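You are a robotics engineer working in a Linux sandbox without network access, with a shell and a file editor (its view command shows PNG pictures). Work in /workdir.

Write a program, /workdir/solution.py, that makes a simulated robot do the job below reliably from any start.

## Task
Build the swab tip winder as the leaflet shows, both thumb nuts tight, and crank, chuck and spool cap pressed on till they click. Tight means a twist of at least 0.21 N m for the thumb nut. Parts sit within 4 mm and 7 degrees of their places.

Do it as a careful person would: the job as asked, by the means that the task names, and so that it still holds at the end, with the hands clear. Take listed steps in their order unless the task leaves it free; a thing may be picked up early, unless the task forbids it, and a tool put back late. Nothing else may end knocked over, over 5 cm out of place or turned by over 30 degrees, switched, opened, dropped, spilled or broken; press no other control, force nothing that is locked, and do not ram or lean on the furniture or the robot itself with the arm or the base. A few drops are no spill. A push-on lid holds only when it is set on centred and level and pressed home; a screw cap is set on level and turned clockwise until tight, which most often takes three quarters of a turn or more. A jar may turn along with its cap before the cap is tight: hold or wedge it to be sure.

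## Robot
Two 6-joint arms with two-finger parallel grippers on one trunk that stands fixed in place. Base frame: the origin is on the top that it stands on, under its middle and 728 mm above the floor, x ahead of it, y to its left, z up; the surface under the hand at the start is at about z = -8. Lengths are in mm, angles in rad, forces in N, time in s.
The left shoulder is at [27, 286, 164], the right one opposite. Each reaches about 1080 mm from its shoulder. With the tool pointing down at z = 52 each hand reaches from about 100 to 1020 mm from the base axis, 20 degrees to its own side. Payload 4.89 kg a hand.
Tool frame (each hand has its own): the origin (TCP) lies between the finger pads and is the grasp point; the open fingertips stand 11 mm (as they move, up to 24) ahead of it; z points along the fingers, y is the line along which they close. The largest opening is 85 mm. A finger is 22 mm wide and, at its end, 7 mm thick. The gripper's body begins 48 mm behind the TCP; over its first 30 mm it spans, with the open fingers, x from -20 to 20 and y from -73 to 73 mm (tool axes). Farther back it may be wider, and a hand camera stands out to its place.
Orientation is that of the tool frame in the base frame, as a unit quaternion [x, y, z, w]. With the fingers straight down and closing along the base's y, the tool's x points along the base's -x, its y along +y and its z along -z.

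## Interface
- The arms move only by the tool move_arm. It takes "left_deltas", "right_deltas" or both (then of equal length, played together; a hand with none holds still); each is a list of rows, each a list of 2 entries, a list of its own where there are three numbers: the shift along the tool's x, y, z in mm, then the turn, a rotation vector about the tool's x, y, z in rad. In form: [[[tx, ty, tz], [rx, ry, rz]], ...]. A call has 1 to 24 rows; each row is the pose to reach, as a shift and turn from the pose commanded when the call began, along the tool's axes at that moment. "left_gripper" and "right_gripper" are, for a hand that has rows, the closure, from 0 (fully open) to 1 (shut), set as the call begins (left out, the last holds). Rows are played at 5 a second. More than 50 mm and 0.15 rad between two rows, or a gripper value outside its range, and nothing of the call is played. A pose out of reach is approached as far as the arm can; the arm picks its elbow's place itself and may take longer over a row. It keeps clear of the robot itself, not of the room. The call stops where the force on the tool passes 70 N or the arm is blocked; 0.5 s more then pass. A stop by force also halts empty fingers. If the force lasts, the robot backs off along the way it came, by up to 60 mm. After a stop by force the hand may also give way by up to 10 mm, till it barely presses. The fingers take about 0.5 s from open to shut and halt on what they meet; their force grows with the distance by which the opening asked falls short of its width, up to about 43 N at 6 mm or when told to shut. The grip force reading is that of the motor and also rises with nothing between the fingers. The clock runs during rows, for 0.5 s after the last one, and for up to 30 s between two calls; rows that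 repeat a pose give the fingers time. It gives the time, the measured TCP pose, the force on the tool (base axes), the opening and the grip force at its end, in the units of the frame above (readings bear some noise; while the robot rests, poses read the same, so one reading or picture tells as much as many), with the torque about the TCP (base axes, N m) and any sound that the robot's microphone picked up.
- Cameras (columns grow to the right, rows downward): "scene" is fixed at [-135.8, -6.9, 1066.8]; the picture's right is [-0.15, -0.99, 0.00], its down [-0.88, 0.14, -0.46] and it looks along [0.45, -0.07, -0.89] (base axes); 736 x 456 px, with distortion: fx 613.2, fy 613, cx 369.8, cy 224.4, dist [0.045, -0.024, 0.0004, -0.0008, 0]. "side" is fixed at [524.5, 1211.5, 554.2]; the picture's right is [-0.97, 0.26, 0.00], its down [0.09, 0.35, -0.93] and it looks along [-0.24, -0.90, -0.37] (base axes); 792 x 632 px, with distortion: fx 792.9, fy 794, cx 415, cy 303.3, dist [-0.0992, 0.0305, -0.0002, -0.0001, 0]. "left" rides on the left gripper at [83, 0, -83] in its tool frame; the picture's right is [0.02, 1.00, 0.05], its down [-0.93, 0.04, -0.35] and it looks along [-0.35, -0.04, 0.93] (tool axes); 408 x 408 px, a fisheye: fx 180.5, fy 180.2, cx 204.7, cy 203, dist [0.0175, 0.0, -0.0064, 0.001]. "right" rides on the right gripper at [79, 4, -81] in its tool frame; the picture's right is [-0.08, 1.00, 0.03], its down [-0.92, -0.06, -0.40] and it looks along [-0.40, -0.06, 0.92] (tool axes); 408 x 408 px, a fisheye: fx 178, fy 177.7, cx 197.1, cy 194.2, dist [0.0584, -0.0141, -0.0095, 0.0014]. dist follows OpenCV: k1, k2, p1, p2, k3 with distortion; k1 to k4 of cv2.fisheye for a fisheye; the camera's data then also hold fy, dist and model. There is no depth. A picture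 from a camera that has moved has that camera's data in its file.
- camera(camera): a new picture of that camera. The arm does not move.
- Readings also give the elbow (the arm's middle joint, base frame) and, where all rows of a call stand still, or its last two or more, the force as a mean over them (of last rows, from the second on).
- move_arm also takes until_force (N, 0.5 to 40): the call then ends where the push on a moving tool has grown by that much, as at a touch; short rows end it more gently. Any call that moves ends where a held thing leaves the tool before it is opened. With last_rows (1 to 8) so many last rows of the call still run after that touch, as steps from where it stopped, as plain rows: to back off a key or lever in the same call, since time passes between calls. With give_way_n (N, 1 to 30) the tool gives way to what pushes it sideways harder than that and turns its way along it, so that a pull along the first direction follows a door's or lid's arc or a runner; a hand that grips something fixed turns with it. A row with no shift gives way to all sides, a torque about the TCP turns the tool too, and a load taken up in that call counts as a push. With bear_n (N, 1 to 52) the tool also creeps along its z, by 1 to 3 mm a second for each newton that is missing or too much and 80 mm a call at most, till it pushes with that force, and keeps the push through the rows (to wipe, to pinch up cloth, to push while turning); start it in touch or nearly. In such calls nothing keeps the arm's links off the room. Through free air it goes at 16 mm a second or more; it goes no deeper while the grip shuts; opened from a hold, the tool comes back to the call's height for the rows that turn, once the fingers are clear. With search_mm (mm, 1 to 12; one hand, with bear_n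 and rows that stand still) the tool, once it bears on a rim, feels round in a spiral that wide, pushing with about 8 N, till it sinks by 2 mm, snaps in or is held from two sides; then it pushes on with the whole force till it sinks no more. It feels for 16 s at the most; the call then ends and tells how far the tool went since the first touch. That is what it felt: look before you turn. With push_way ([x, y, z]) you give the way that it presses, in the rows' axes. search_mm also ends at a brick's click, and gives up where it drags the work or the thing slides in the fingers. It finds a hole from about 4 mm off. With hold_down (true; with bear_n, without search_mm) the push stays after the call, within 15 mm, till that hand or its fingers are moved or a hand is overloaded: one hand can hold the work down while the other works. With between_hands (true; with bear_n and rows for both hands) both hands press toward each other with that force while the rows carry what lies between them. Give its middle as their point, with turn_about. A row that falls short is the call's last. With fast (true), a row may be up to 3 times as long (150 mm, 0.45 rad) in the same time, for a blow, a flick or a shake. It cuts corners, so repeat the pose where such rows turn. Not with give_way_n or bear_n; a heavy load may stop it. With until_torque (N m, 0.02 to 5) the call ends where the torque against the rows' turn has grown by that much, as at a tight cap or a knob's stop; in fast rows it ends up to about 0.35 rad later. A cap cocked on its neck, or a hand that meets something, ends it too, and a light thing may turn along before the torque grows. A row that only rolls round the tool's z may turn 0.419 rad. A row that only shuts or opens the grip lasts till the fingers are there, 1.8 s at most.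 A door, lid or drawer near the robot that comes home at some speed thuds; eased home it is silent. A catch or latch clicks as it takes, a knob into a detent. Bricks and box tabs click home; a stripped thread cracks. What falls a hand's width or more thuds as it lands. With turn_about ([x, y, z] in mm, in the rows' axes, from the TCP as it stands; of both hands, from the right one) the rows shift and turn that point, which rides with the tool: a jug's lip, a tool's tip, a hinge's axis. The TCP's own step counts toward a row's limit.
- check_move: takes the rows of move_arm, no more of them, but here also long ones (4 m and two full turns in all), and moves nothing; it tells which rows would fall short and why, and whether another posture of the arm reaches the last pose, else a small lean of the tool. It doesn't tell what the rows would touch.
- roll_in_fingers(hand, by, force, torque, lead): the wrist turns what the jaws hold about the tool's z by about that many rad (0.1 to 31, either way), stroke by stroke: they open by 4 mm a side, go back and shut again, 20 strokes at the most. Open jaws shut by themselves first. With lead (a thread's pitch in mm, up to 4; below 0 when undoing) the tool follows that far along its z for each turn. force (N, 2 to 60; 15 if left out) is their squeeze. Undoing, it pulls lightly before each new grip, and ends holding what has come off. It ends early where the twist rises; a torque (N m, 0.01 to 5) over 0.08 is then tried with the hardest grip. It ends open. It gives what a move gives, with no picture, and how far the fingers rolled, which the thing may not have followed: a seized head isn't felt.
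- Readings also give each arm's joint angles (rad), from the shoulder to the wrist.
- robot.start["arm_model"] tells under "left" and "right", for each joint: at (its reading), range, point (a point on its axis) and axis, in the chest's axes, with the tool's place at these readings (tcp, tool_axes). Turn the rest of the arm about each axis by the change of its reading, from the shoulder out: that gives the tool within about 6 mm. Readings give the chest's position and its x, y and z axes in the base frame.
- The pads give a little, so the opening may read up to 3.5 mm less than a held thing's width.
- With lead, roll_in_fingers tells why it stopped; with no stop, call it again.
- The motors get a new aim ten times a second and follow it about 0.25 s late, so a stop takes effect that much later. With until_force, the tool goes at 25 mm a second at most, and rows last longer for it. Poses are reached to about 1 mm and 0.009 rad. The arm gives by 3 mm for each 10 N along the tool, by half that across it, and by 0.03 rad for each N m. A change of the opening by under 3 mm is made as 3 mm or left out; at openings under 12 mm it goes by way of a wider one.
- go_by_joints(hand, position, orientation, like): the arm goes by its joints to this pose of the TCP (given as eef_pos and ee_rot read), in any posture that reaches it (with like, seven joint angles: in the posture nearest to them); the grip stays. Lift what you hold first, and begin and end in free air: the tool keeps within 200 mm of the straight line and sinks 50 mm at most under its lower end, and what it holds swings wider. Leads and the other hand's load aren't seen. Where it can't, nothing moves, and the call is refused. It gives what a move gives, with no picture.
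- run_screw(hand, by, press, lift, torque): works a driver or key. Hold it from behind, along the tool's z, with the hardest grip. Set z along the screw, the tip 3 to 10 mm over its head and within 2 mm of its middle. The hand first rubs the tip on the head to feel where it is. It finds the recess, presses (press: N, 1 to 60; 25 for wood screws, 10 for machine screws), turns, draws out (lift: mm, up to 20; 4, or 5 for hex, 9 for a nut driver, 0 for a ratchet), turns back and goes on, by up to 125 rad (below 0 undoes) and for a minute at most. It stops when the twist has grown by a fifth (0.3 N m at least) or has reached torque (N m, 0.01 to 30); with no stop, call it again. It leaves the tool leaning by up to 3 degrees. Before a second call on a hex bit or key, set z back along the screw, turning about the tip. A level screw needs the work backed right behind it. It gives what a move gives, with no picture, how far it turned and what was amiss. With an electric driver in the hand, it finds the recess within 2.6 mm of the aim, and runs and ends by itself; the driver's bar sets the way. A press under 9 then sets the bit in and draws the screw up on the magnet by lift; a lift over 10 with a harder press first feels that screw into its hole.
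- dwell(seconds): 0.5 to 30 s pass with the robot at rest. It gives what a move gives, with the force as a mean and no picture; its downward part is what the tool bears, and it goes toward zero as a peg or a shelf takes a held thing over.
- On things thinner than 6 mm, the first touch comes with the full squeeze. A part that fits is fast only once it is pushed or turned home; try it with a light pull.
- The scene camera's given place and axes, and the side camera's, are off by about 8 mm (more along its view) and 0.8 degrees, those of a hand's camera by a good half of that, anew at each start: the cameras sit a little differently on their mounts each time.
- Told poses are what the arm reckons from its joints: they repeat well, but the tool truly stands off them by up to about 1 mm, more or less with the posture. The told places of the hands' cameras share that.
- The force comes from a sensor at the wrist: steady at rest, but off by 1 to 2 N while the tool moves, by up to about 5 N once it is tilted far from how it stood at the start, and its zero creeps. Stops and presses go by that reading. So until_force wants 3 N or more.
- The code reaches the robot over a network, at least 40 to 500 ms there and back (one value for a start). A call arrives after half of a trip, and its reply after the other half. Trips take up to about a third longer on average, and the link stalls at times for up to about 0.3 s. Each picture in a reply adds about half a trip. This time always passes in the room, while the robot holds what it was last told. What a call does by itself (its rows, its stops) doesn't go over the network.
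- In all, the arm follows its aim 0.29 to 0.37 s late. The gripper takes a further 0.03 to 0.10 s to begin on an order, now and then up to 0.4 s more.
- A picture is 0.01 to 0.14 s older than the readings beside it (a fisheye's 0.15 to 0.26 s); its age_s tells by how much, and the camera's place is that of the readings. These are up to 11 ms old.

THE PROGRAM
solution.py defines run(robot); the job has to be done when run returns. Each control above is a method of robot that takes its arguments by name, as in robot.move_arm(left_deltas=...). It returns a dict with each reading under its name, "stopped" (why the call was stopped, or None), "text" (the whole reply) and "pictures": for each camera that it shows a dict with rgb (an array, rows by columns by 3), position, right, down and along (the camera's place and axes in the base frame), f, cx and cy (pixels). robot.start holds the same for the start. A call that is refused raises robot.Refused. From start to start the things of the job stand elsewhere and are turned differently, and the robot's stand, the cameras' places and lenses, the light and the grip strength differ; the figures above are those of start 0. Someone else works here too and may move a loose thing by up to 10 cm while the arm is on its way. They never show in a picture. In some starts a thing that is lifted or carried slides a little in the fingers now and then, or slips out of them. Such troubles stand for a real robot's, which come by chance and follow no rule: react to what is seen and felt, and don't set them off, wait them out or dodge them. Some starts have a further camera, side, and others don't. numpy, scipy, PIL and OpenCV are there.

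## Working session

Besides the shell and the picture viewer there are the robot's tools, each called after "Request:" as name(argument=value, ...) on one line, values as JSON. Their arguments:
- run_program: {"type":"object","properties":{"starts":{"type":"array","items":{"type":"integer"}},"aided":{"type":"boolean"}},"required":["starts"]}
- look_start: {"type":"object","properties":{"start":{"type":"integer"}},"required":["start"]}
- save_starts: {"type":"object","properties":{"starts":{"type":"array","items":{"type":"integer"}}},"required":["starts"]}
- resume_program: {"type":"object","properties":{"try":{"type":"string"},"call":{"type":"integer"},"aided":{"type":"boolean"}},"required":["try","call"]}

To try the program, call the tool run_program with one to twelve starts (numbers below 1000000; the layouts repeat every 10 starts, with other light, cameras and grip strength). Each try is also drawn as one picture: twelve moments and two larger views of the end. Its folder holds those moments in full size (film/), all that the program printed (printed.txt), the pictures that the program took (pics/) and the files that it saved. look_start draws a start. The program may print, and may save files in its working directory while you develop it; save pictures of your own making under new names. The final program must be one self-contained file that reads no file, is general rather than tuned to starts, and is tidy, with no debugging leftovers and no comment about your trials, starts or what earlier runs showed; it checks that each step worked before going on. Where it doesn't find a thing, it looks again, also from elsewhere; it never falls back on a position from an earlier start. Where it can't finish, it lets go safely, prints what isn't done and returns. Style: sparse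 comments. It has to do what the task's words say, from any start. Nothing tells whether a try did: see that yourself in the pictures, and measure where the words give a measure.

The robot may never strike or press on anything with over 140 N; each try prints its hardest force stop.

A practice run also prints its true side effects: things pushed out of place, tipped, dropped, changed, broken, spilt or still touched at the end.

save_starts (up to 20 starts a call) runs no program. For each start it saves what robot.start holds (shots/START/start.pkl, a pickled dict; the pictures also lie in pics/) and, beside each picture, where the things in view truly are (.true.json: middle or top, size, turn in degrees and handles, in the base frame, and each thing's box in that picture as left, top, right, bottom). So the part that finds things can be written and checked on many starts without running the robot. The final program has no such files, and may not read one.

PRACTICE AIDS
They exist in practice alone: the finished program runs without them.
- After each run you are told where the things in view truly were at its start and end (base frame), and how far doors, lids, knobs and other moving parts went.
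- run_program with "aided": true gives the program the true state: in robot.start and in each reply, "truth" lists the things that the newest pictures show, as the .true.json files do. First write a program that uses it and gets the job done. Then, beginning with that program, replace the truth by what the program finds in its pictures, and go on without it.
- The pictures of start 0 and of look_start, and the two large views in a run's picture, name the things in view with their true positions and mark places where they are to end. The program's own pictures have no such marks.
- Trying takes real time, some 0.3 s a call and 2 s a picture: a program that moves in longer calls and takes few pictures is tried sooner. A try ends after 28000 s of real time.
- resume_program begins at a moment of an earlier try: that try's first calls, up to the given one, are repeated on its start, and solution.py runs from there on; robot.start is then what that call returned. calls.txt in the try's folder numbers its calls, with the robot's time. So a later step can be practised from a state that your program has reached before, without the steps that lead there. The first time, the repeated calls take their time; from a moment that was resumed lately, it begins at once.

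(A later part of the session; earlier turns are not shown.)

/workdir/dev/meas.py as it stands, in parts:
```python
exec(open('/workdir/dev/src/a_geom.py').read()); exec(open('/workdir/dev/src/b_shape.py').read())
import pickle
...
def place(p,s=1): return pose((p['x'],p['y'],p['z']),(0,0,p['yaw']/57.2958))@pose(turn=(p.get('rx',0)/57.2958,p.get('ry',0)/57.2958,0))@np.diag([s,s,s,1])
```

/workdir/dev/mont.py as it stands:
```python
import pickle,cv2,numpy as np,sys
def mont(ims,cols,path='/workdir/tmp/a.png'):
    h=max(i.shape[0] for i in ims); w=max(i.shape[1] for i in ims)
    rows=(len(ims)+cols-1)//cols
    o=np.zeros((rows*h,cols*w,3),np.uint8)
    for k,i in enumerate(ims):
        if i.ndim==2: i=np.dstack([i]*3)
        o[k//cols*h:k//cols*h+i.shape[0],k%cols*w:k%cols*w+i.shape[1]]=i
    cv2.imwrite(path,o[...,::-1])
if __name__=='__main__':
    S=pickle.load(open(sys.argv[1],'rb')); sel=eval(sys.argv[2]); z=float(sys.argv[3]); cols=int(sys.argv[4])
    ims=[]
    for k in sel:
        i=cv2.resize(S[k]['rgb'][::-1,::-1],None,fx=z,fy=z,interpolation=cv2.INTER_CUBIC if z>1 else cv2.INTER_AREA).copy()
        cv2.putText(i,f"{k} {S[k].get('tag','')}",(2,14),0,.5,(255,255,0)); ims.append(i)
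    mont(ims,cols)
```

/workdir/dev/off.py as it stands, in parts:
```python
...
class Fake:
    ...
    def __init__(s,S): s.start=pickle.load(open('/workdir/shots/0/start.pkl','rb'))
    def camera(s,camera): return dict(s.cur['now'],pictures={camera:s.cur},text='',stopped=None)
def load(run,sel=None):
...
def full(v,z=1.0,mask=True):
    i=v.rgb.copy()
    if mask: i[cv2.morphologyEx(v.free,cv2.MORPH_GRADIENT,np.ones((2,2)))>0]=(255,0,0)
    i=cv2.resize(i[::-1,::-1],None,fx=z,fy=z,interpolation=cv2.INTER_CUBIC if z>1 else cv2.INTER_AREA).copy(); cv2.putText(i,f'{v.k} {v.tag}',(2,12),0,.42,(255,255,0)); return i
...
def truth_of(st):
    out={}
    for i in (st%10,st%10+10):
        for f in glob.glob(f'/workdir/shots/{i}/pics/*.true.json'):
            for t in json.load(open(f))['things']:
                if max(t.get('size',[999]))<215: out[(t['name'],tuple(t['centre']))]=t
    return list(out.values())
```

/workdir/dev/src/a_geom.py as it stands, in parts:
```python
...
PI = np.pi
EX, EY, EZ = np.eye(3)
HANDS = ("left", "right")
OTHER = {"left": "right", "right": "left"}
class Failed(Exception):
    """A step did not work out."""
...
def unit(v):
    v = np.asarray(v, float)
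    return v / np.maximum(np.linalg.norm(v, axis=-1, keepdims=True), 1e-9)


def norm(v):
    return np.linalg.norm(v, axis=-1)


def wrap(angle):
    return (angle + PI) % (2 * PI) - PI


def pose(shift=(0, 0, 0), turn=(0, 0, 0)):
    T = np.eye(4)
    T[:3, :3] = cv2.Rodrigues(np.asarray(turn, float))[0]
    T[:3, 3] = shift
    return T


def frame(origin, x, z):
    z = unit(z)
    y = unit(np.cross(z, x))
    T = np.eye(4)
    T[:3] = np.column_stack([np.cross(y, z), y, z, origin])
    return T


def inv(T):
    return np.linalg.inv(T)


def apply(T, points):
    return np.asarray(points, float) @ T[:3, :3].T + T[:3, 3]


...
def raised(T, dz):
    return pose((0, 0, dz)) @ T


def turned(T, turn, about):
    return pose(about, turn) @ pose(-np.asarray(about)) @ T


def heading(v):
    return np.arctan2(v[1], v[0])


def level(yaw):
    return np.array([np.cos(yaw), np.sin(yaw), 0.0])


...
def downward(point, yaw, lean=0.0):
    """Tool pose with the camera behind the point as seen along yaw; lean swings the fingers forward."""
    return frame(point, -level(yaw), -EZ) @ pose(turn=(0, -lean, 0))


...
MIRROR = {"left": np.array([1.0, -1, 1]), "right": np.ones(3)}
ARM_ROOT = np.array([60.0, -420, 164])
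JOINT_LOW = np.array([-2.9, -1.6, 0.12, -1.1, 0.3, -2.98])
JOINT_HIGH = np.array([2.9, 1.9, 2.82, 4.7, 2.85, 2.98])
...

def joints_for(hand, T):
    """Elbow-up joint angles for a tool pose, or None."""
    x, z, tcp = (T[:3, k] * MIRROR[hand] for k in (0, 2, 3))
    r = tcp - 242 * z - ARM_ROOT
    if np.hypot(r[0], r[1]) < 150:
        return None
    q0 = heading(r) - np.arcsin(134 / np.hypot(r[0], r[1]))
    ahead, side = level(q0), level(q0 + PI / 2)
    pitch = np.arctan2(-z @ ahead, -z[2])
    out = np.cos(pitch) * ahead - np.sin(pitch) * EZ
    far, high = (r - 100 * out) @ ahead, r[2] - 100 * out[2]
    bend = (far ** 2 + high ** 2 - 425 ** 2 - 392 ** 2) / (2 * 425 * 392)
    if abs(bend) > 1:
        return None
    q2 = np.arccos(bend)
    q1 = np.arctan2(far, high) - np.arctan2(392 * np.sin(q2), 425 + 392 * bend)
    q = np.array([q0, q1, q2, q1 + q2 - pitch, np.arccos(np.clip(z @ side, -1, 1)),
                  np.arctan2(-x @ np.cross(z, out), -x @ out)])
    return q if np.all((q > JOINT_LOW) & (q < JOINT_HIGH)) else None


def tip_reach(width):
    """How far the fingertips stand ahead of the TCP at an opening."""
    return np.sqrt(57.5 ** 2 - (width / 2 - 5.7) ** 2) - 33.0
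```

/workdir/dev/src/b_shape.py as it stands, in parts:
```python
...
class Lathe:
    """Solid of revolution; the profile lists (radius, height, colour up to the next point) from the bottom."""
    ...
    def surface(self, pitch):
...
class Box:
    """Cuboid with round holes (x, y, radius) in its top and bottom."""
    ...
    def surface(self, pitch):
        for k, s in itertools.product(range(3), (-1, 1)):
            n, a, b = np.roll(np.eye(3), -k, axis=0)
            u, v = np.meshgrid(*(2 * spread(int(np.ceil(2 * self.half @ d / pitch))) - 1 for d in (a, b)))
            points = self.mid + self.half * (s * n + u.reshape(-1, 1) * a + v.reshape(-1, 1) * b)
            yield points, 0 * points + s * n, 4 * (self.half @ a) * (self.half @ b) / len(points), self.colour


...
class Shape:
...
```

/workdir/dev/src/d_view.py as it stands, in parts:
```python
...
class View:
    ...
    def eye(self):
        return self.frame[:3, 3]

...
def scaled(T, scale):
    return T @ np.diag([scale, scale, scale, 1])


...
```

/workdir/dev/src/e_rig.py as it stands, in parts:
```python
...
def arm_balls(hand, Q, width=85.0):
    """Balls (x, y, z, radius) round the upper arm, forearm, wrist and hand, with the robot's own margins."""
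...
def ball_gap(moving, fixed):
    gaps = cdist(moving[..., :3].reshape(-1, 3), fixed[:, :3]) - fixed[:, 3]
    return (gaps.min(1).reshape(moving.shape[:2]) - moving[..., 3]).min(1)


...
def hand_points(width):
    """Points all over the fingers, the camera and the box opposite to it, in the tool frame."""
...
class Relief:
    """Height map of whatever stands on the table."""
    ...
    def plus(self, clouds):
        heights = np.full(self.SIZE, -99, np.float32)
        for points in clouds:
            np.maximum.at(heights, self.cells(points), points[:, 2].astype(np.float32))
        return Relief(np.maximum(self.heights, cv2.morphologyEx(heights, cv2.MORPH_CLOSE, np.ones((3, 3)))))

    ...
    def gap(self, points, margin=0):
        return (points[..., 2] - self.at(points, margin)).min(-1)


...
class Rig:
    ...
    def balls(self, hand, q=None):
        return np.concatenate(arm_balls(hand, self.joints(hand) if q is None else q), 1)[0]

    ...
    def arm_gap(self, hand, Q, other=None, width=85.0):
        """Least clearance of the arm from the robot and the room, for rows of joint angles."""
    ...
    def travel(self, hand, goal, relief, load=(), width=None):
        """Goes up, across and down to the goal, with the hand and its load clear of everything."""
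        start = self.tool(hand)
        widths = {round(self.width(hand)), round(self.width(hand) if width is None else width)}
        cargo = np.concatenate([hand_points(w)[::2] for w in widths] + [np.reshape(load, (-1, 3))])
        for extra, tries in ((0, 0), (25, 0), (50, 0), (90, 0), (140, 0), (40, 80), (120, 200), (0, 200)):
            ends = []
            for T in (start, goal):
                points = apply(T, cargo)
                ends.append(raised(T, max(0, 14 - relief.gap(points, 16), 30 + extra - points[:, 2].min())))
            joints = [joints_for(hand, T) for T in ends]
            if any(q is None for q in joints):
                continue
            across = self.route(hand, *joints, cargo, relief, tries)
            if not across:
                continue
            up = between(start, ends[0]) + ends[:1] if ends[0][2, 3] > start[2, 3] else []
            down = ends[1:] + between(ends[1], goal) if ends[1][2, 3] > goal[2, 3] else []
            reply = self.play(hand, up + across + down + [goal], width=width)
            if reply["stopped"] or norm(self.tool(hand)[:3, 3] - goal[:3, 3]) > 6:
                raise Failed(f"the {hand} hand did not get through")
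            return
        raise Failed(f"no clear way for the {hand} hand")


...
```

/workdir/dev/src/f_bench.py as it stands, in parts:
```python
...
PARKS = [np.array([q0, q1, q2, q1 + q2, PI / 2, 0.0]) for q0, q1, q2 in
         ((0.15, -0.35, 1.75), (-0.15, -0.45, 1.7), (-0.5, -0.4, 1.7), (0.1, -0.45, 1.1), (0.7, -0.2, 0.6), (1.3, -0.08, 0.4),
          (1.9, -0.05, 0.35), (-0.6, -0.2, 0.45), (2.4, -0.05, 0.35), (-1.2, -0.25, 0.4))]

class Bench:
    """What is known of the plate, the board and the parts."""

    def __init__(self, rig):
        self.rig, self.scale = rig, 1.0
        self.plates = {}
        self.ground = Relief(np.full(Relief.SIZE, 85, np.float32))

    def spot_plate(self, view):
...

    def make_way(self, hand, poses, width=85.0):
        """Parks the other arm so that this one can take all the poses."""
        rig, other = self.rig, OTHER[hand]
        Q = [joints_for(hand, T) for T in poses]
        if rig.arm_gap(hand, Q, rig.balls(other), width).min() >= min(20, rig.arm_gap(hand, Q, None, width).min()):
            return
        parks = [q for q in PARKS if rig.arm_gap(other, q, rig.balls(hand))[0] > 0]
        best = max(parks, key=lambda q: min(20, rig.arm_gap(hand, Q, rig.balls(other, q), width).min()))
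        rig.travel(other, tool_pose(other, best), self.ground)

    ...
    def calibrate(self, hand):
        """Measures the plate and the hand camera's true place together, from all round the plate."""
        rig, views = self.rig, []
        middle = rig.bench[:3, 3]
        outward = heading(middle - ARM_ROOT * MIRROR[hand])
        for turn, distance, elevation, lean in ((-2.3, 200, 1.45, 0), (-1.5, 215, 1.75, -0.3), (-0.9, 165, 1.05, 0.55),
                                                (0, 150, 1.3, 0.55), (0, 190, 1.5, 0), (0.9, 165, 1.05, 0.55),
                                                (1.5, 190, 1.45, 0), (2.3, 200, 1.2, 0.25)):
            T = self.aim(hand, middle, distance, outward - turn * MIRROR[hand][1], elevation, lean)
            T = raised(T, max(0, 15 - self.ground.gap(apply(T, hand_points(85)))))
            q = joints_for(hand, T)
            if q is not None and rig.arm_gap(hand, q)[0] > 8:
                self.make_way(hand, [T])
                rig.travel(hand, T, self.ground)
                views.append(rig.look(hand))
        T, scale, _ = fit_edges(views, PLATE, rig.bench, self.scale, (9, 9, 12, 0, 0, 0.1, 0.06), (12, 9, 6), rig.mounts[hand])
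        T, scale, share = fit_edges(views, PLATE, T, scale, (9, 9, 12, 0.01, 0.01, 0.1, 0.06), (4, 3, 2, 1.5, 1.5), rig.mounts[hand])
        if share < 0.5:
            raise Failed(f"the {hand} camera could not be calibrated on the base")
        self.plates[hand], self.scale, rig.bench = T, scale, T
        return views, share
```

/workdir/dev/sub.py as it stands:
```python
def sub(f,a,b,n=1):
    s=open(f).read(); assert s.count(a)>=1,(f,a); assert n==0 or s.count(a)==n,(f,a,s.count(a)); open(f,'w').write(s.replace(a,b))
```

```bash
cd /workdir/dev; cat > src/c_kit.py <<'E'


# ---------------------------------------------------------------- the kit
# Drawing sizes; the kit's scale is measured. The plate's frame lies in the middle of its top face.

def stack(*layers, bore=0.0, blind=False, at=(0, 0), foot=0.0):
    """Cylinders (radius, top height, colour) on top of each other."""
    profile = [(0, foot, "hole" if bore else layers[0][2])] + [(bore, foot, layers[0][2])] * bool(bore)
    for (r, top, colour), (r_next, _, colour_next) in zip(layers, layers[1:] + ((0, 0, None),)):
        profile += [(r, foot, colour), (r, top, colour_next if r_next > r else colour)]
        foot = top
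    return Lathe(profile + [(bore, foot, "hole")] * bool(bore and not blind) + [(0, foot)], at)


def wheel(r, colour):
    return stack((4.9, 14, "steel"), (min(11, r - 4), 16, "brass"), (r, 29, "black"), (r - 2, 29.6, colour), (4.9, 49.3, "steel"),
                 (3, 61, "steel"))


def tilts(*degrees):
    return [np.array([np.sin(a), 0, np.cos(a)]) for a in np.radians(degrees)]


class Kind:
    """A sort of part: bands (half width, low, high) are where to grip it, rests which way is up when it lies about."""

    def __init__(self, name, solids, bands, rests, is_round=True, ends_alike=False):
        self.name, self.shape = name, Shape(*solids, pitch=2.5)
        self.bands, self.rests, self.is_round, self.ends_alike = bands, rests, is_round, ends_alike


PLATE = Shape(Box((-120, -65, -22), (120, 65, 0), "green",
                  [(-45, -25, 5.3), (40, -25, 5.3), (25, 36, 5.3), (85, 34, 18.6)]), pitch=2)
POSTS = Shape(stack((4, 46, "steel"), at=(-95, -25)), stack((4, 46, "steel"), at=(85, -25)), stack((5, 21, "steel"), at=(5, -25)),
              stack((4.8, 44, "steel"), (3, 54, "steel"), at=(-50, 36)), pitch=2)
BOARD_LOW, BOARD_HIGH = np.array([-385.0, -95, -34]), np.array([395.0, 185, -22])
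HOLDERS = Shape(*(Box((x - 16, y - 16, -22), (x + 16, y + 16, -8), "wood") for x, y in ((-270, -45), (-190, -40), (335, 45))),
                *(Box((-364, y - 5, -22), (-316, y + 5, -10), "wood") for y in (-25, 115)),
                *(stack((r, -8, "steel"), at=(x, y), foot=-22) for x, y, r in ((-270, 85, 4), (-270, 25, 4), (-195, 45, 4), (240, 45, 2))),
                pitch=2)

RED = Kind("large red wheel", [wheel(28, "red")], [(4.9, 30, 49.3), (28, 16, 29)], tilts(0, 35, 128))
BLUE = Kind("small blue wheel", [wheel(13, "blue")], [(4.9, 30, 49.3), (13, 16, 29)], tilts(0, 63, 90, 107))
IDLER = Kind("yellow idler wheel", [stack((21.5, 16, "yellow"), bore=5.3)], [(21.5, 2, 16)], tilts(0, 90), ends_alike=True)
SLEEVE = Kind("spacer sleeve", [stack((8.8, 22, "black"), bore=4.4)], [(8.8, 0, 22)], tilts(0, 90), ends_alike=True)
BRIDGE = Kind("bridge bar", [Box((-104, -14, 0), (104, 14, 6), "steel", [(-90, 0, 4.6), (-40, 0, 5.7), (45, 0, 5.7), (90, 0, 4.6)])],
              [(14, 0, 6)], [EZ, EY], is_round=False, ends_alike=True)
NUT = Kind("thumb nut", [stack((14.7, 14, "brass"), bore=4.2)], [(14.5, 2, 14)], tilts(0, 90), ends_alike=True)
CUP = Kind("wetting cup", [Lathe([(0, 0, "pink"), (18, 0, "pink"), (18, 36, "pink"), (14.7, 36, "hole"), (0, 36)])],
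           [(18, 0, 36)], tilts(0, 90, 180))
POST = Kind("guide post", [stack((4.9, 14, "steel"), (9, 16, "steel"), (4.9, 51, "steel"), (9, 72.5, "white"))],
            [(9, 51, 72.5), (4.9, 17, 50)], tilts(0, 90, 180))
SPOOL = Kind("cotton spool", [stack((23.6, 3, "purple"), (21.5, 39, "white"), (23.6, 42, "purple"), bore=5.5)],
             [(23.6, 0, 42)], tilts(0, 90), ends_alike=True)
CHUCK = Kind("brass chuck", [Lathe([(0, 0, "hole"), (3.1, 0, "brass"), (9, 0, "brass"), (9, 20, "brass"), (3, 28, "brass"), (0, 28)])],
             [(9, 0, 20)], tilts(0, 90))
CRANK = Kind("hand crank", [stack((11.8, 22, "black"), bore=3.1, blind=True), Box((10, -5, 16.3), (42, 5, 20.5), "steel"),
                            stack((6.2, 38.6, "red"), at=(36.2, 0), foot=20.5)],
             [(11.8, 0, 22)], tilts(0, -28, 158) + [unit((-0.15, side, 0)) for side in (-1, 1)], is_round=False)
CAP = Kind("orange spool cap", [stack((11, 15, "orange"), bore=3.1, blind=True)], [(11, 0, 15)], tilts(0, 90, 180))

# The leaflet's steps: part, seat of its foot on the plate, height of its foot where it meets its pin or hole, fit.
STEPS = [(BLUE, (40, -25, -14), 0, "slide"), (IDLER, (5, -25, 0), 21, "slide"), (RED, (-45, -25, -14), 0, "slide"),
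         (SLEEVE, (-95, -25, 0), 46, "slide"), (SLEEVE, (85, -25, 0), 46, "slide"),
         (BRIDGE, (-5, -25, 22), 47, "slide"),
         (NUT, (-95, -25, 28), 46, "screw"), (NUT, (85, -25, 28), 46, "screw"),
         (CUP, (85, 34, -8), 0, "slide"), (POST, (25, 36, -14), 0, "slide"), (SPOOL, (-50, 36, 0), 54, "slide"),
         (CHUCK, (40, -25, 35.3), 47, "click"), (CRANK, (-45, -25, 35.3), 47, "click"), (CAP, (-50, 36, 44), 54, "click")]
E
python3 - <<'E'
from off import *
for k in (RED,BLUE,IDLER,SLEEVE,BRIDGE,NUT,CUP,POST,SPOOL,CHUCK,CRANK,CAP): print(k.name,len(k.shape.points),k.shape.middle,set(k.shape.colours))
E
cat > t8.py <<'E'
from off import *
ims=[]
for st in range(20):
    S=pickle.load(open(f'/workdir/shots/{st}/start.pkl','rb'))
    best=None
    for f in glob.glob(f'/workdir/shots/{st}/pics/*.true.json'):
        cam=f.split('_')[-1].split('.')[0]
        for t in json.load(open(f))['things']:
            if 'leaflet' in t['name'] and 'box' in t:
                b=t['box']; a=(b[2]-b[0])*(b[3]-b[1])
                if best is None or a>best[0]: best=a,S['pictures'][cam]['rgb'][b[1]:b[3],b[0]:b[2]],cam
    if best: ims.append(cv2.resize(best[1],(480,360),interpolation=cv2.INTER_CUBIC)); cv2.putText(ims[-1],f'{st} {best[2]}',(2,14),0,.5,(255,0,0))
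mont(ims,4)
E
python3 t8.py
```

```text
large red wheel 1708 [-0.01  0.   30.5 ] {np.str_('brass'), np.str_('red'), np.str_('steel'), np.str_('black')}
small blue wheel 768 [-0.02 -0.   30.5 ] {np.str_('brass'), np.str_('steel'), np.str_('black'), np.str_('blue')}
yellow idler wheel 963 [-0.02  0.    8.  ] {np.str_('yellow'), np.str_('hole')}
spacer sleeve 333 [-0.02  0.   11.  ] {np.str_('black'), np.str_('hole')}
bridge bar 2592 [0. 0. 3.] {np.str_('steel')}
thumb nut 528 [-0.02  0.    7.  ] {np.str_('brass'), np.str_('hole')}
wetting cup 1135 [ 0.  0. 18.] {np.str_('hole'), np.str_('pink')}
guide post 743 [-0.02  0.   36.25] {np.str_('white'), np.str_('steel')}
cotton spool 1903 [-0.02  0.   21.  ] {np.str_('purple'), np.str_('white'), np.str_('hole')}
brass chuck 348 [-0.02  0.   14.  ] {np.str_('brass'), np.str_('hole')}
hand crank 845 [15.28  0.   19.3 ] {np.str_('red'), np.str_('steel'), np.str_('black'), np.str_('hole')}
orange spool cap 355 [0.  0.  7.5] {np.str_('orange'), np.str_('hole')}Traceback (most recent call last):
  File "/workdir/dev/t8.py", line 12, in <module>
    if best: ims.append(cv2.resize(best[1],(480,360),interpolation=cv2.INTER_CUBIC)); cv2.putText(ims[-1],f'{st} {best[2]}',(2,14),0,.5,(255,0,0))
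                        ~~~~~~~~~~^^^^^^^^^^^^^^^^^^^^^^^^^^^^^^^^^^^^^^^^^^^^^^^^^
cv2.error: OpenCV(4.12.0) /io/opencv/modules/imgproc/src/resize.cpp:4208: error: (-215:Assertion failed) !ssize.empty() in function 'resize'
```

```bash
cd /workdir/dev; sed -i "s/b=t\['box'\];/b=np.maximum(t['box'],0);/" t8.py; python3 t8.py
```

```text
(no output)
```

View /workdir/tmp/a.png

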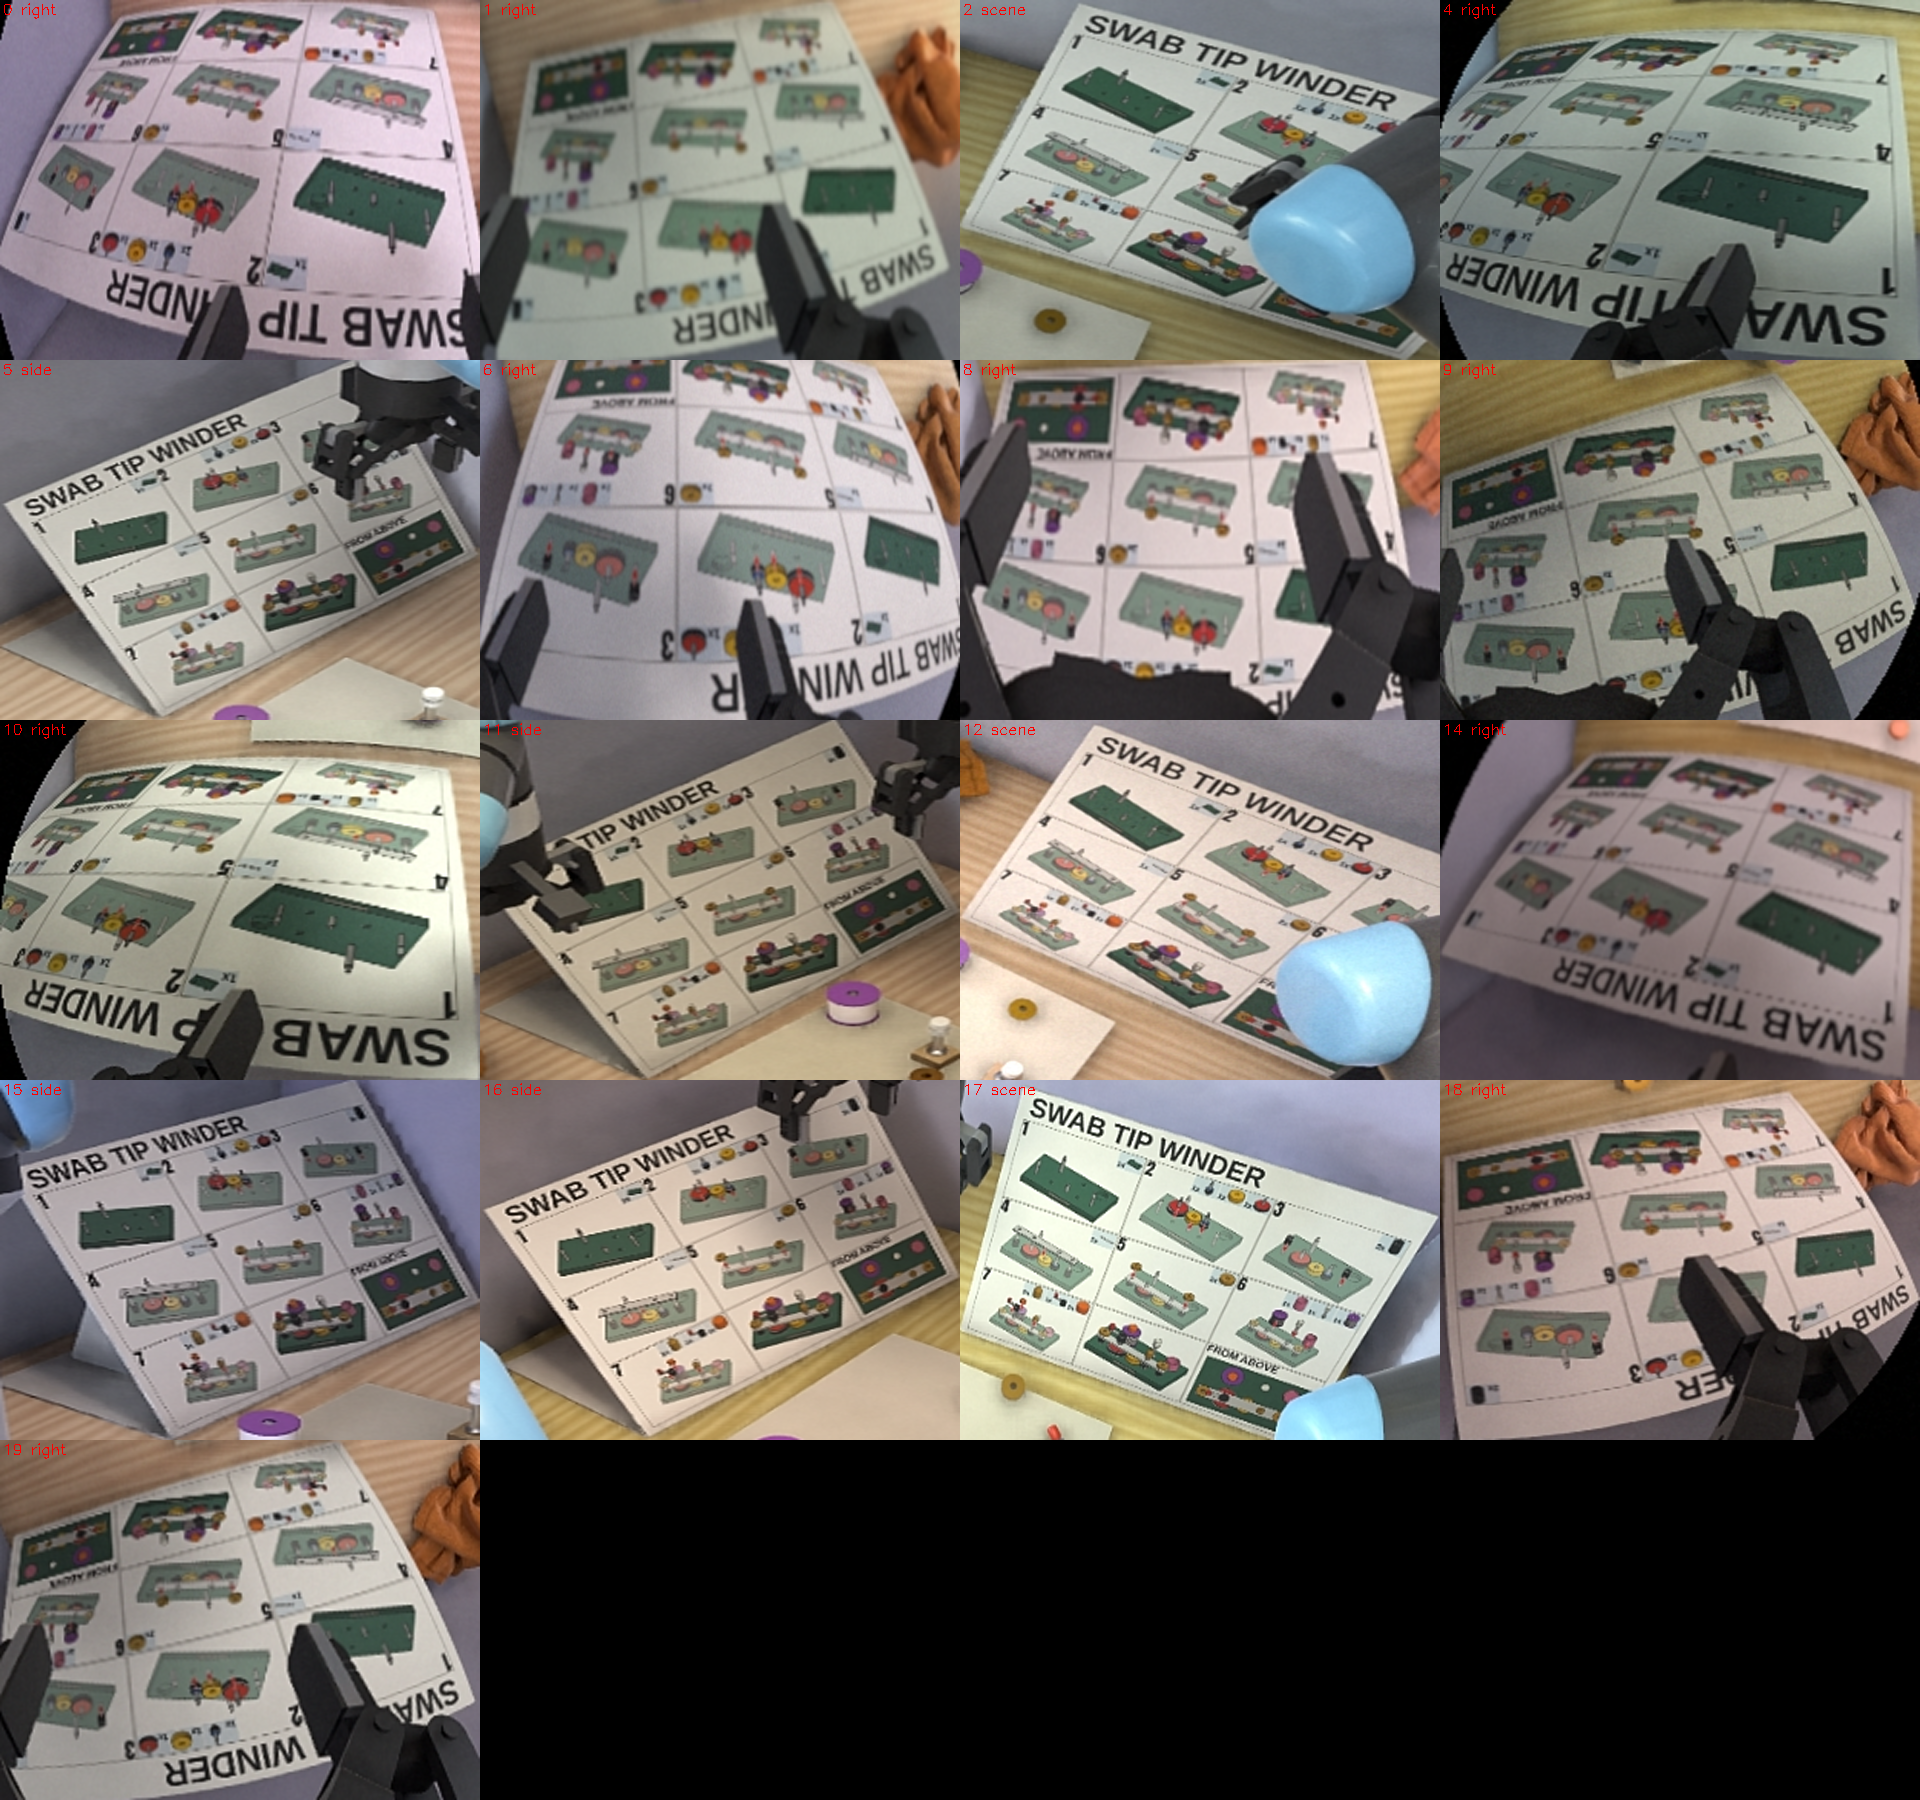

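```bash
cd /workdir/dev; python3 - <<'E'
from sub import sub
import re
s=open('src/a_geom.py').read()
a=s.index('def joints_for'); b=s.index('def tip_reach')
s=s[:a]+'''def joints_for(hand, T):
    """Elbow-up joint angles for one tool pose or a stack of them; NaN where out of reach."""
    x, z, tcp = (np.asarray(T)[..., :3, k] * MIRROR[hand] for k in (0, 2, 3))
    r = tcp - 242 * z - ARM_ROOT
    with np.errstate(invalid="ignore"):
        q0 = heading(r) - np.arcsin(134 / norm(r[..., :2]))
        ahead, side = level(q0), level(q0 + PI / 2)
        pitch = np.arctan2(-dot(z, ahead), -z[..., 2])
        out = np.cos(pitch)[..., None] * ahead - np.sin(pitch)[..., None] * EZ
        far, high = dot(r - 100 * out, ahead), (r - 100 * out)[..., 2]
        q2 = np.arccos((far ** 2 + high ** 2 - 425 ** 2 - 392 ** 2) / (2 * 425 * 392))
        q1 = np.arctan2(far, high) - np.arctan2(392 * np.sin(q2), 425 + 392 * np.cos(q2))
        q = np.stack([q0, q1, q2, q1 + q2 - pitch, np.arccos(dot(z, side)),
                      np.arctan2(-dot(x, np.cross(z, out)), -dot(x, out))], -1)
    return np.where(np.all((q > JOINT_LOW) & (q < JOINT_HIGH), -1, keepdims=True), q, np.nan)


'''+s[b:]
s=s.replace('''def heading(v):
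    return np.arctan2(v[1], v[0])


def level(yaw):
    return np.array([np.cos(yaw), np.sin(yaw), 0.0])
''','''def heading(v):
    return np.arctan2(v[..., 1], v[..., 0])


def level(yaw):
    return np.stack([np.cos(yaw), np.sin(yaw), np.zeros_like(yaw)], -1)
''').replace('''def wrap(''','''def dot(a, b):
    return np.sum(a * b, -1)


def wrap(''').replace('''    return np.asarray(points, float) @ T[:3, :3].T + T[:3, 3]
''','''    if T.ndim == 3:
        return points @ T[:, :3, :3].transpose(0, 2, 1) + T[:, None, :3, 3]
    return np.asarray(points, float) @ T[:3, :3].T + T[:3, 3]
''')
open('src/a_geom.py','w').write(s)
sub('src/e_rig.py','''            joints = [joints_for(hand, T) for T in ends]
            if any(q is None for q in joints):''','''            joints = joints_for(hand, ends)
            if np.isnan(joints).any():''')
sub('src/f_bench.py',"Q = [joints_for(hand, T) for T in poses]","Q = joints_for(hand, poses)")
sub('src/f_bench.py','''            q = joints_for(hand, T)
            if q is not None and rig.arm_gap(hand, q)[0] > 8:''','''            if self.elbow_room(hand, [T])[0] > 8:''')
sub('src/f_bench.py','''    def make_way(''','''    def elbow_room(self, hand, poses, width=85.0):
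        """The arm's clearance at each pose with the other arm at its best parking place; below 0 where out of reach."""
        Q = joints_for(hand, poses)
        room = np.full(len(Q), -1.0)
        todo = np.flatnonzero(~np.isnan(Q[:, 0]))
        alone = room.copy()
        if len(todo):
            limits = 200 * np.minimum(Q[todo] - JOINT_LOW, JOINT_HIGH - Q[todo]).min(1)
            alone[todo] = np.minimum(self.rig.arm_gap(hand, Q[todo], None, width), limits)
        for k, park in enumerate(PARKS):
            cap = 60 if k == 0 else 40 - 2 * k
            todo = todo[room[todo] < np.minimum(alone[todo], cap)]
            if len(todo):
                gaps = ball_gap(np.concatenate(arm_balls(hand, Q[todo], width), 1), self.rig.balls(OTHER[hand], park))
                room[todo] = np.maximum(room[todo], np.minimum(np.minimum(gaps, alone[todo]), cap))
        return room

    def make_way(''')
sub('src/f_bench.py','''        self.plates = {}
''','''        self.plates, self.parts = {}, []
''')
sub('src/f_bench.py','''class Bench:''','''class Part:
    def __init__(self, kind, pose):
        self.kind, self.pose, self.seated = kind, pose, False


class Bench:''')
open('src/f_bench.py','a').write('''
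    def lay_ground(self):
        M = scaled(self.rig.bench, self.scale)
        grid = Relief.grid(M[2, 3])
        local = apply(inv(M), grid)[..., :2]
        self.table, self.board = M[2, 3] + self.scale * BOARD_LOW[2], M[2, 3] + self.scale * BOARD_HIGH[2]
        heights = np.where(np.all((local > BOARD_LOW[:2]) & (local < BOARD_HIGH[:2]), -1), self.board, self.table)
        feet = (np.abs(grid[..., 0] - ARM_ROOT[0]) < 95) & (np.abs(np.abs(grid[..., 1]) + ARM_ROOT[1]) < 95)
        heights[feet] = np.maximum(heights[feet], 0)
        self.floor = Relief(heights.astype(np.float32)).plus([apply(M, PLATE.hull)])
        self.ground = self.floor.plus([apply(M, POSTS.hull), apply(M, HOLDERS.hull)])

    def cloud(self, part):
        return apply(scaled(part.pose, self.scale), part.kind.shape.hull)

    def relief(self, without=None):
        return self.ground.plus([self.cloud(p) for p in self.parts if p is not without])
''')
E
cat > src/h_plan.py <<'E'


# ---------------------------------------------------------------- planning grips

FAR = 1e3
SLANTS = np.radians([0, 10, 20, 28, 35, 41, 48, 55, 62, 75, 90, 105, 118, 125, 132, 145, 160])
STAGES = [(x, 125) for x in (-30, 40, -100, 110, -170)]


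class Grip:
    """A way to hold a part: the tool's pose and the gripped stretch of axis in the part's frame."""

    def __init__(self, tool, width, line, slant, cost):
        self.tool, self.width, self.line, self.slant, self.cost = tool, width, line, slant, cost


def fouls(points, width):
    """Whether points of the held part, in the tool frame, are in the way of the fingers or the palm."""
    x, y, z = np.abs(points[:, 0]), np.abs(points[:, 1]) - width / 2, points[:, 2] - tip_reach(width)
    return np.any((x < 13) & (y > 1) & (y < 14 - z / 6) & (z < 1.5) | (x < 40) & (z < -41) & ((y > 1) | (z < -60)))


@lru_cache(maxsize=None)
def grips(kind, scale):
    found = []
    spins = [0] if kind.is_round else [0, PI] if kind is BRIDGE else np.arange(12) * PI / 6
    for rank, band in enumerate(kind.bands):
        half, low, high, x = scale * np.array(band)
        line = np.linspace((x, 0, low), (x, 0, high), 41)
        reach = tip_reach(2 * half)
        for spin, slant in itertools.product(spins, np.concatenate([SLANTS, [PI], -SLANTS[1:]])):
            here = []
            for tip, depth in itertools.product(np.arange(low - 3, high + 4, 2.5), (0, 4.5, 8) if 0.5 < abs(slant) < 2.6 else [0]):
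                tool = downward((x, 0, tip), spin, slant) @ pose((0, 0, depth - reach))
                across, _, along = apply(inv(tool), line).T
                held = line[(np.abs(across) < 11) & (along < reach) & (along > reach - 37)]
                cover = len(held) / len(line) * (high - low) / min(high - low, 20)
                if cover > 0.42 and (depth or abs(np.cos(slant)) > 0.5) and not fouls(apply(inv(tool), scale * kind.shape.hull), 2 * half):
                    here.append(Grip(tool, 2 * half, held[[0, -1]], abs(slant), 0.3 * rank + abs(1 - cover)))
            found += here if abs(slant) < 0.5 else sorted(here, key=lambda g: g.cost)[::1 + len(here) // 9]
    return found


def symmetries(kind, scale, flips=True):
    spins = [pose(turn=(0, 0, a)) for a in (np.arange(24) * PI / 12 if kind.is_round else [0])]
    flip = turned(np.eye(4), (PI, 0, 0), (0, 0, scale * kind.shape.middle[2]))
    return np.array(spins + [S @ flip for S in spins if kind.ends_alike and flips])


class Station:
    """A pose of a part, and for each hand and grip the best tool pose there and its cost."""

    def __init__(self, bench, kind, T, relief, steepest=PI, flips=True):
        self.pose, every = T, grips(kind, bench.scale)
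        self.costs, self.tools = np.full((2, len(every)), FAR), np.zeros((2, len(every), 4, 4))
        stances = T @ symmetries(kind, bench.scale, flips)
        owners, tools, costs = [], [], []
        for g, grip in enumerate(every):
            poses = stances @ grip.tool
            poses = poses[(poses[:, 2, 2] < -0.45) & (np.abs(poses[:, 2, 1]) < 0.45)]
            if grip.slant > steepest or not len(poses):
                continue
            tips, body = hand_outline(round(grip.width))
            tips, body = apply(poses, tips), apply(poses, body)
            near, wide, bulk = relief.gap(tips, 2), relief.gap(tips, 6), relief.gap(body, 6)
            cost = 0.1 * np.clip(3 - near, 0, 3) + 0.1 * np.clip(1 - wide, 0, 3) + 0.03 * np.clip(14 - bulk, 0, 14) \
                + 0.5 * (1 + poses[:, 2, 2]) + np.abs(poses[:, 2, 1])
            clear = (near > 1.0) & (bulk > 4)
            owners += [g] * clear.sum()
            tools += list(poses[clear])
            costs += list(cost[clear])
        for h, hand in enumerate(HANDS if tools else ()):
            room = np.minimum(*(bench.elbow_room(hand, raised(np.array(tools), dz), 50.0) for dz in (0, 80)))
            total = np.where(room > 4, costs + 0.9 * (1 - room / 60) ** 2 + 1e-4 * norm(np.array(tools)[:, :3, 3] - ARM_ROOT * MIRROR[hand]), FAR)
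            for g, tool, cost in zip(owners, tools, total):
                if cost < self.costs[h, g]:
                    self.costs[h, g], self.tools[h, g] = cost, tool


@lru_cache(maxsize=None)
def hand_outline(width):
    points = np.concatenate([hand_points(width), hand_points(min(85, width + 10))])
    low = points[:, 2] > -8
    return [p[np.unique((p / cell).round(), axis=0, return_index=True)[1]] for p, cell in ((points[low], 2.0), (points[~low], 14.0))]


def resting(kind, scale, up, yaw, point):
    """Pose of a part that lies with this direction up and its middle over the point of a level surface."""
    T = pose(turn=(0, 0, yaw)) @ inv(frame((0, 0, 0), np.cross(EY, up) + 1e-6 * EX, up))
    middle, foot = apply(T, scale * kind.shape.middle), apply(T, scale * kind.shape.hull)[:, 2].min()
    return pose(np.asarray(point) - (middle[0], middle[1], foot)) @ T


class Move:
    """One pick and place: to the seat if final, else to a spot where the part can be gripped better."""

    def __init__(self, hand, grip, pick, place, final):
        self.hand, self.grip, self.pick, self.place, self.final = hand, grip, pick, place, final


def plan(bench, part, seat, steepest):
    """The first move of the cheapest chain of moves that brings the part to its seat."""
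    kind, scale, relief = part.kind, bench.scale, bench.relief(part)
    every = grips(kind, scale)
    own = np.array([g.cost for g in every])
    stations = [Station(bench, kind, part.pose, relief), Station(bench, kind, seat, relief, steepest, False)]
    stations[1].costs += [2.0 * g.slant for g in every]
    if (stations[0].costs + stations[1].costs + own).min() > 1.9:
        spots = apply(scaled(bench.rig.bench, scale), [(x, y, BOARD_HIGH[2]) for x, y in STAGES])
        spot = max(spots, key=lambda p: sum(relief.gap(p[None], m) > -3 for m in (24, 36, 50)))
        for up in kind.rests:
            for yaw in np.arange(1 if kind.is_round and abs(up[2]) > 0.99 else 8) * PI / 4 + heading(bench.rig.bench[:3, 0]):
                T = resting(kind, scale, up, yaw, spot)
                if up[2] > min(part.pose[2, 2], 0.9) - 0.45 and relief.gap(apply(T, scale * kind.shape.hull), 6) > -3:
                    stations.append(Station(bench, kind, T, relief))
    costs = np.array([s.costs + own / 2 for s in stations]).reshape(len(stations), -1)
    hops = 1.2 + (costs[:, None] + costs[None]).min(-1)
    remaining = np.where(np.arange(len(stations)) == 1, 0, FAR)
    for _ in range(3):
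        remaining = np.minimum(remaining, (hops + remaining).min(1))
    to = 1 + np.argmin((hops[0] + remaining)[1:])
    if hops[0, to] + remaining[to] >= FAR:
        raise Failed(f"no way to take hold of the {kind.name}")
    h, g = divmod(np.argmin(costs[0] + costs[to]), len(every))
    return Move(HANDS[h], every[g], stations[0].tools[h, g], stations[to].tools[h, g], to == 1)
E
python3 - <<'E'
import re
s=open('/workdir/dev/src/c_kit.py').read()
for a,b in (("[(4.9, 30, 49.3), (28, 16, 29)]","[(4.9, 30, 49.3, 0), (28, 16, 29, 0)]"),("[(4.9, 30, 49.3), (13, 16, 29)]","[(4.9, 30, 49.3, 0), (13, 16, 29, 0)]"),
 ("[(21.5, 2, 16)]","[(21.5, 2, 16, 0)]"),("[(8.8, 0, 22)]","[(8.8, 0, 22, 0)]"),("[(14, 0, 6)]","[(14, 0, 6, 0)]"),("[(14.5, 2, 14)]","[(14.5, 2, 14, 0)]"),("[(18, 0, 36)]","[(18, 0, 36, 0)]"),
 ("[(9, 51, 72.5), (4.9, 17, 50)]","[(9, 51, 72.5, 0), (4.9, 17, 50, 0)]"),("[(23.6, 0, 42)]","[(23.6, 0, 42, 0)]"),("[(9, 0, 20)]","[(9, 0, 20, 0)]"),("[(11.8, 0, 22)]","[(11.8, 0, 22, 0), (6.2, 20.5, 38.6, 36.2)]"),("[(11, 0, 15)]","[(11, 0, 15, 0)]"),("(half width, low, high)","(half width, low, high, x)")):
    assert a in s; s=s.replace(a,b)
open('/workdir/dev/src/c_kit.py','w').write(s)
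E
cat > t9.py <<'E'
from off import *
for st in (1,8):
    rig,V,X=load((8,st)); b=Bench(rig); b.scale=X['scale']; b.plates=X['plates']; b.lay_ground()
    K={k.name:k for k,*_ in STEPS}
    for t in truth_of(st):
        k=K.get(t['name'])
        if not k: continue
        up=k.rests[-1] if k is CRANK else tilts(t['tilt'])[0]
        T=resting(k,b.scale,up,np.radians(t['yaw']),t['centre']); T=pose(t['centre']-apply(T,b.scale*k.shape.middle))@T
        b.parts.append(Part(k,T))
    for kind,seat,meet,fit in STEPS:
        p=[p for p in b.parts if p.kind is kind and not p.seated][0]; S=rig.bench@pose(b.scale*np.array(seat))
        for _ in range(4):
            t0=time.time()
            try: m=plan(b,p,S,0.01 if fit!='slide' else 1.0)
            except Failed as e: print(e); break
            print(st,kind.name,len(grips(kind,b.scale)),m.hand,'w',round(m.grip.width),'slant',round(np.degrees(m.grip.slant)),m.grip.line[:,2],'leans',[round(np.degrees(np.arcsin(T[2,0]))) for T in (m.pick,m.place)],m.final,round(time.time()-t0,1))
            p.pose=m.place@inv(m.grip.tool)
            if m.final: break
        p.pose=S; p.seated=True
E
python3 t9.py
```

```text
1 small blue wheel 333 right w 9 slant 0 [30.46 46.33] leans [0, 0] True 1.6
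1 yellow idler wheel 214 left w 40 slant 0 [ 4.18 15.04] leans [0, 0] True 0.4
1 large red wheel 315 left w 53 slant 75 [15.04 27.25] leans [49, -40] False 4.7
1 large red wheel 315 left w 9 slant 0 [30.46 46.33] leans [35, 0] True 0.6
1 spacer sleeve 252 right w 17 slant 0 [ 2.07 20.67] leans [0, 0] True 0.7
1 spacer sleeve 252 right w 17 slant 0 [12.4  20.67] leans [0, 0] True 0.5
1 bridge bar 216 right w 26 slant 0 [0.   5.64] leans [0, 0] True 0.2
1 thumb nut 216 left w 27 slant 0 [ 4.13 13.16] leans [0, 0] True 0.4
1 thumb nut 216 left w 27 slant 0 [ 4.13 13.16] leans [0, 0] True 0.2
1 wetting cup 312 left w 34 slant 0 [15.22 33.83] leans [0, 0] True 1.2
1 guide post 279 right w 17 slant 0 [47.93 68.13] leans [0, 0] True 1.5
1 cotton spool 323 right w 44 slant 0 [19.74 39.47] leans [0, 0] True 1.7
no way to take hold of the brass chuck
no way to take hold of the hand crank
1 orange spool cap 216 right w 21 slant 0 [ 2.11 14.1 ] leans [0, 0] True 0.3
8 small blue wheel 335 right w 10 slant 0 [31.77 48.32] leans [0, 0] True 1.6
8 yellow idler wheel 216 left w 42 slant 0 [ 1.96 15.68] leans [0, 0] True 0.5
8 large red wheel 321 right w 10 slant 28 [36.5  48.32] leans [29, -28] True 0.8
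8 spacer sleeve 254 right w 17 slant 0 [12.4  21.56] leans [0, 0] True 0.4
8 spacer sleeve 254 right w 17 slant 10 [ 7.01 21.56] leans [-10, -10] True 0.6
8 bridge bar 216 right w 27 slant 0 [0.   5.88] leans [0, 0] True 0.2
no way to take hold of the thumb nut
8 thumb nut 216 right w 28 slant 10 [ 4.02 13.72] leans [-10, -10] False 0.5
8 thumb nut 216 right w 28 slant 0 [ 4.02 13.72] leans [0, 0] True 0.2
8 wetting cup 317 left w 35 slant 0 [15.   35.29] leans [0, 0] True 1.1
8 guide post 282 right w 18 slant 0 [52.1  71.07] leans [0, 0] True 1.5
8 cotton spool 335 right w 46 slant 0 [22.64 41.17] leans [0, 0] True 1.7
8 brass chuck 256 right w 18 slant 62 [ 5.39 19.6 ] leans [-28, 62] False 0.8
8 brass chuck 256 right w 18 slant 0 [ 2.45 19.6 ] leans [0, 0] True 0.2
no way to take hold of the hand crank
8 orange spool cap 214 left w 22 slant 0 [ 2.21 14.7 ] leans [0, 0] True 0.3
```

```bash
cd /workdir/dev; python3 - <<'E'
from sub import sub
s=open('src/h_plan.py').read()
a=s.index("            here = []\n"); b=s.index("    return found")
s=s[:a]+'''            corner = (half - 1.5 - 11 * abs(np.cos(slant))) / max(abs(np.sin(slant)), 0.01)
            for depth in {min(corner, 8), 6 * abs(np.sin(slant))}:
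                here = []
                for tip in np.arange(low - 20, high + 20, 2.0):
                    tool = downward((x, 0, tip), spin, slant) @ pose((0, 0, depth - reach))
                    across, _, along = apply(inv(tool), line).T
                    held = line[(np.abs(across) < 11) & (along < reach) & (along > reach - 37)]
                    cover = len(held) / len(line) * (high - low) / min(high - low, 20)
                    if cover > 0.4 and not fouls(apply(inv(tool), scale * kind.shape.hull), 2 * half):
                        here.append(Grip(tool, 2 * half, held[[0, -1]], abs(slant), 0.3 * rank + abs(1 - cover)
                                         + 0.01 * abs(tip - (low + high) / 2)))
                found += here[::1 + (abs(slant) > 0.01) * len(here) // 8]
'''+s[b:]
open('src/h_plan.py','w').write(s)
E
python3 t9.py
```

```text
1 small blue wheel 572 right w 9 slant 0 [30.46 46.33] leans [0, 0] True 1.9
1 yellow idler wheel 489 left w 40 slant 0 [ 2.21 15.04] leans [0, 0] True 0.8
1 large red wheel 564 left w 53 slant 75 [15.04 27.25] leans [49, -40] False 6.6
1 large red wheel 564 left w 9 slant 0 [30.46 46.33] leans [-35, 0] True 0.8
1 spacer sleeve 423 right w 17 slant 0 [ 2.07 20.67] leans [0, 0] True 1.1
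1 spacer sleeve 423 right w 17 slant 0 [12.4  20.67] leans [0, 0] True 0.7
1 bridge bar 616 right w 26 slant 0 [0.   5.64] leans [0, 0] True 0.6
1 thumb nut 473 left w 27 slant 0 [ 2.16 13.16] leans [0, 0] True 0.8
1 thumb nut 473 left w 27 slant 0 [ 2.16 13.16] leans [0, 0] True 0.5
1 wetting cup 526 left w 34 slant 0 [14.38 33.83] leans [0, 0] True 1.6
1 guide post 447 right w 17 slant 0 [47.93 68.13] leans [0, 0] True 2.5
1 cotton spool 516 right w 44 slant 0 [20.72 39.47] leans [0, 0] True 2.1
1 brass chuck 412 left w 17 slant 55 [10.81 18.8 ] leans [-35, 55] False 1.2
1 brass chuck 412 right w 17 slant 0 [ 2.35 18.8 ] leans [0, 0] True 0.4
no way to take hold of the hand crank
1 orange spool cap 407 right w 21 slant 0 [ 2.11 14.1 ] leans [0, 0] True 0.5
8 small blue wheel 590 right w 10 slant 0 [31.77 48.32] leans [0, 0] True 2.2
8 yellow idler wheel 473 left w 42 slant 0 [ 2.3  15.68] leans [0, 0] True 1.0
8 large red wheel 568 right w 10 slant 28 [36.5  48.32] leans [-29, 28] True 1.1
8 spacer sleeve 427 right w 17 slant 0 [12.4  21.56] leans [0, 0] True 0.6
8 spacer sleeve 427 right w 17 slant 10 [ 5.93 21.56] leans [-10, -10] True 0.8
8 bridge bar 624 right w 27 slant 0 [0.   5.88] leans [0, 0] True 0.5
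no way to take hold of the thumb nut
8 thumb nut 491 right w 28 slant 10 [ 5.2  13.72] leans [-10, -10] False 1.0
8 thumb nut 491 right w 28 slant 0 [ 4.02 13.72] leans [0, 0] True 0.5
8 wetting cup 519 left w 35 slant 0 [16.76 35.29] leans [0, 0] True 1.4
8 guide post 456 right w 18 slant 0 [52.1  71.07] leans [0, 0] True 2.5
8 cotton spool 492 right w 46 slant 0 [22.64 41.17] leans [0, 0] True 2.1
8 brass chuck 424 left w 18 slant 55 [10.29 19.6 ] leans [-35, 55] False 1.3
8 brass chuck 424 right w 18 slant 0 [ 2.45 19.6 ] leans [0, 0] True 0.4
no way to take hold of the hand crank
8 orange spool cap 439 left w 22 slant 0 [ 2.21 14.7 ] leans [0, 0] True 0.5
```

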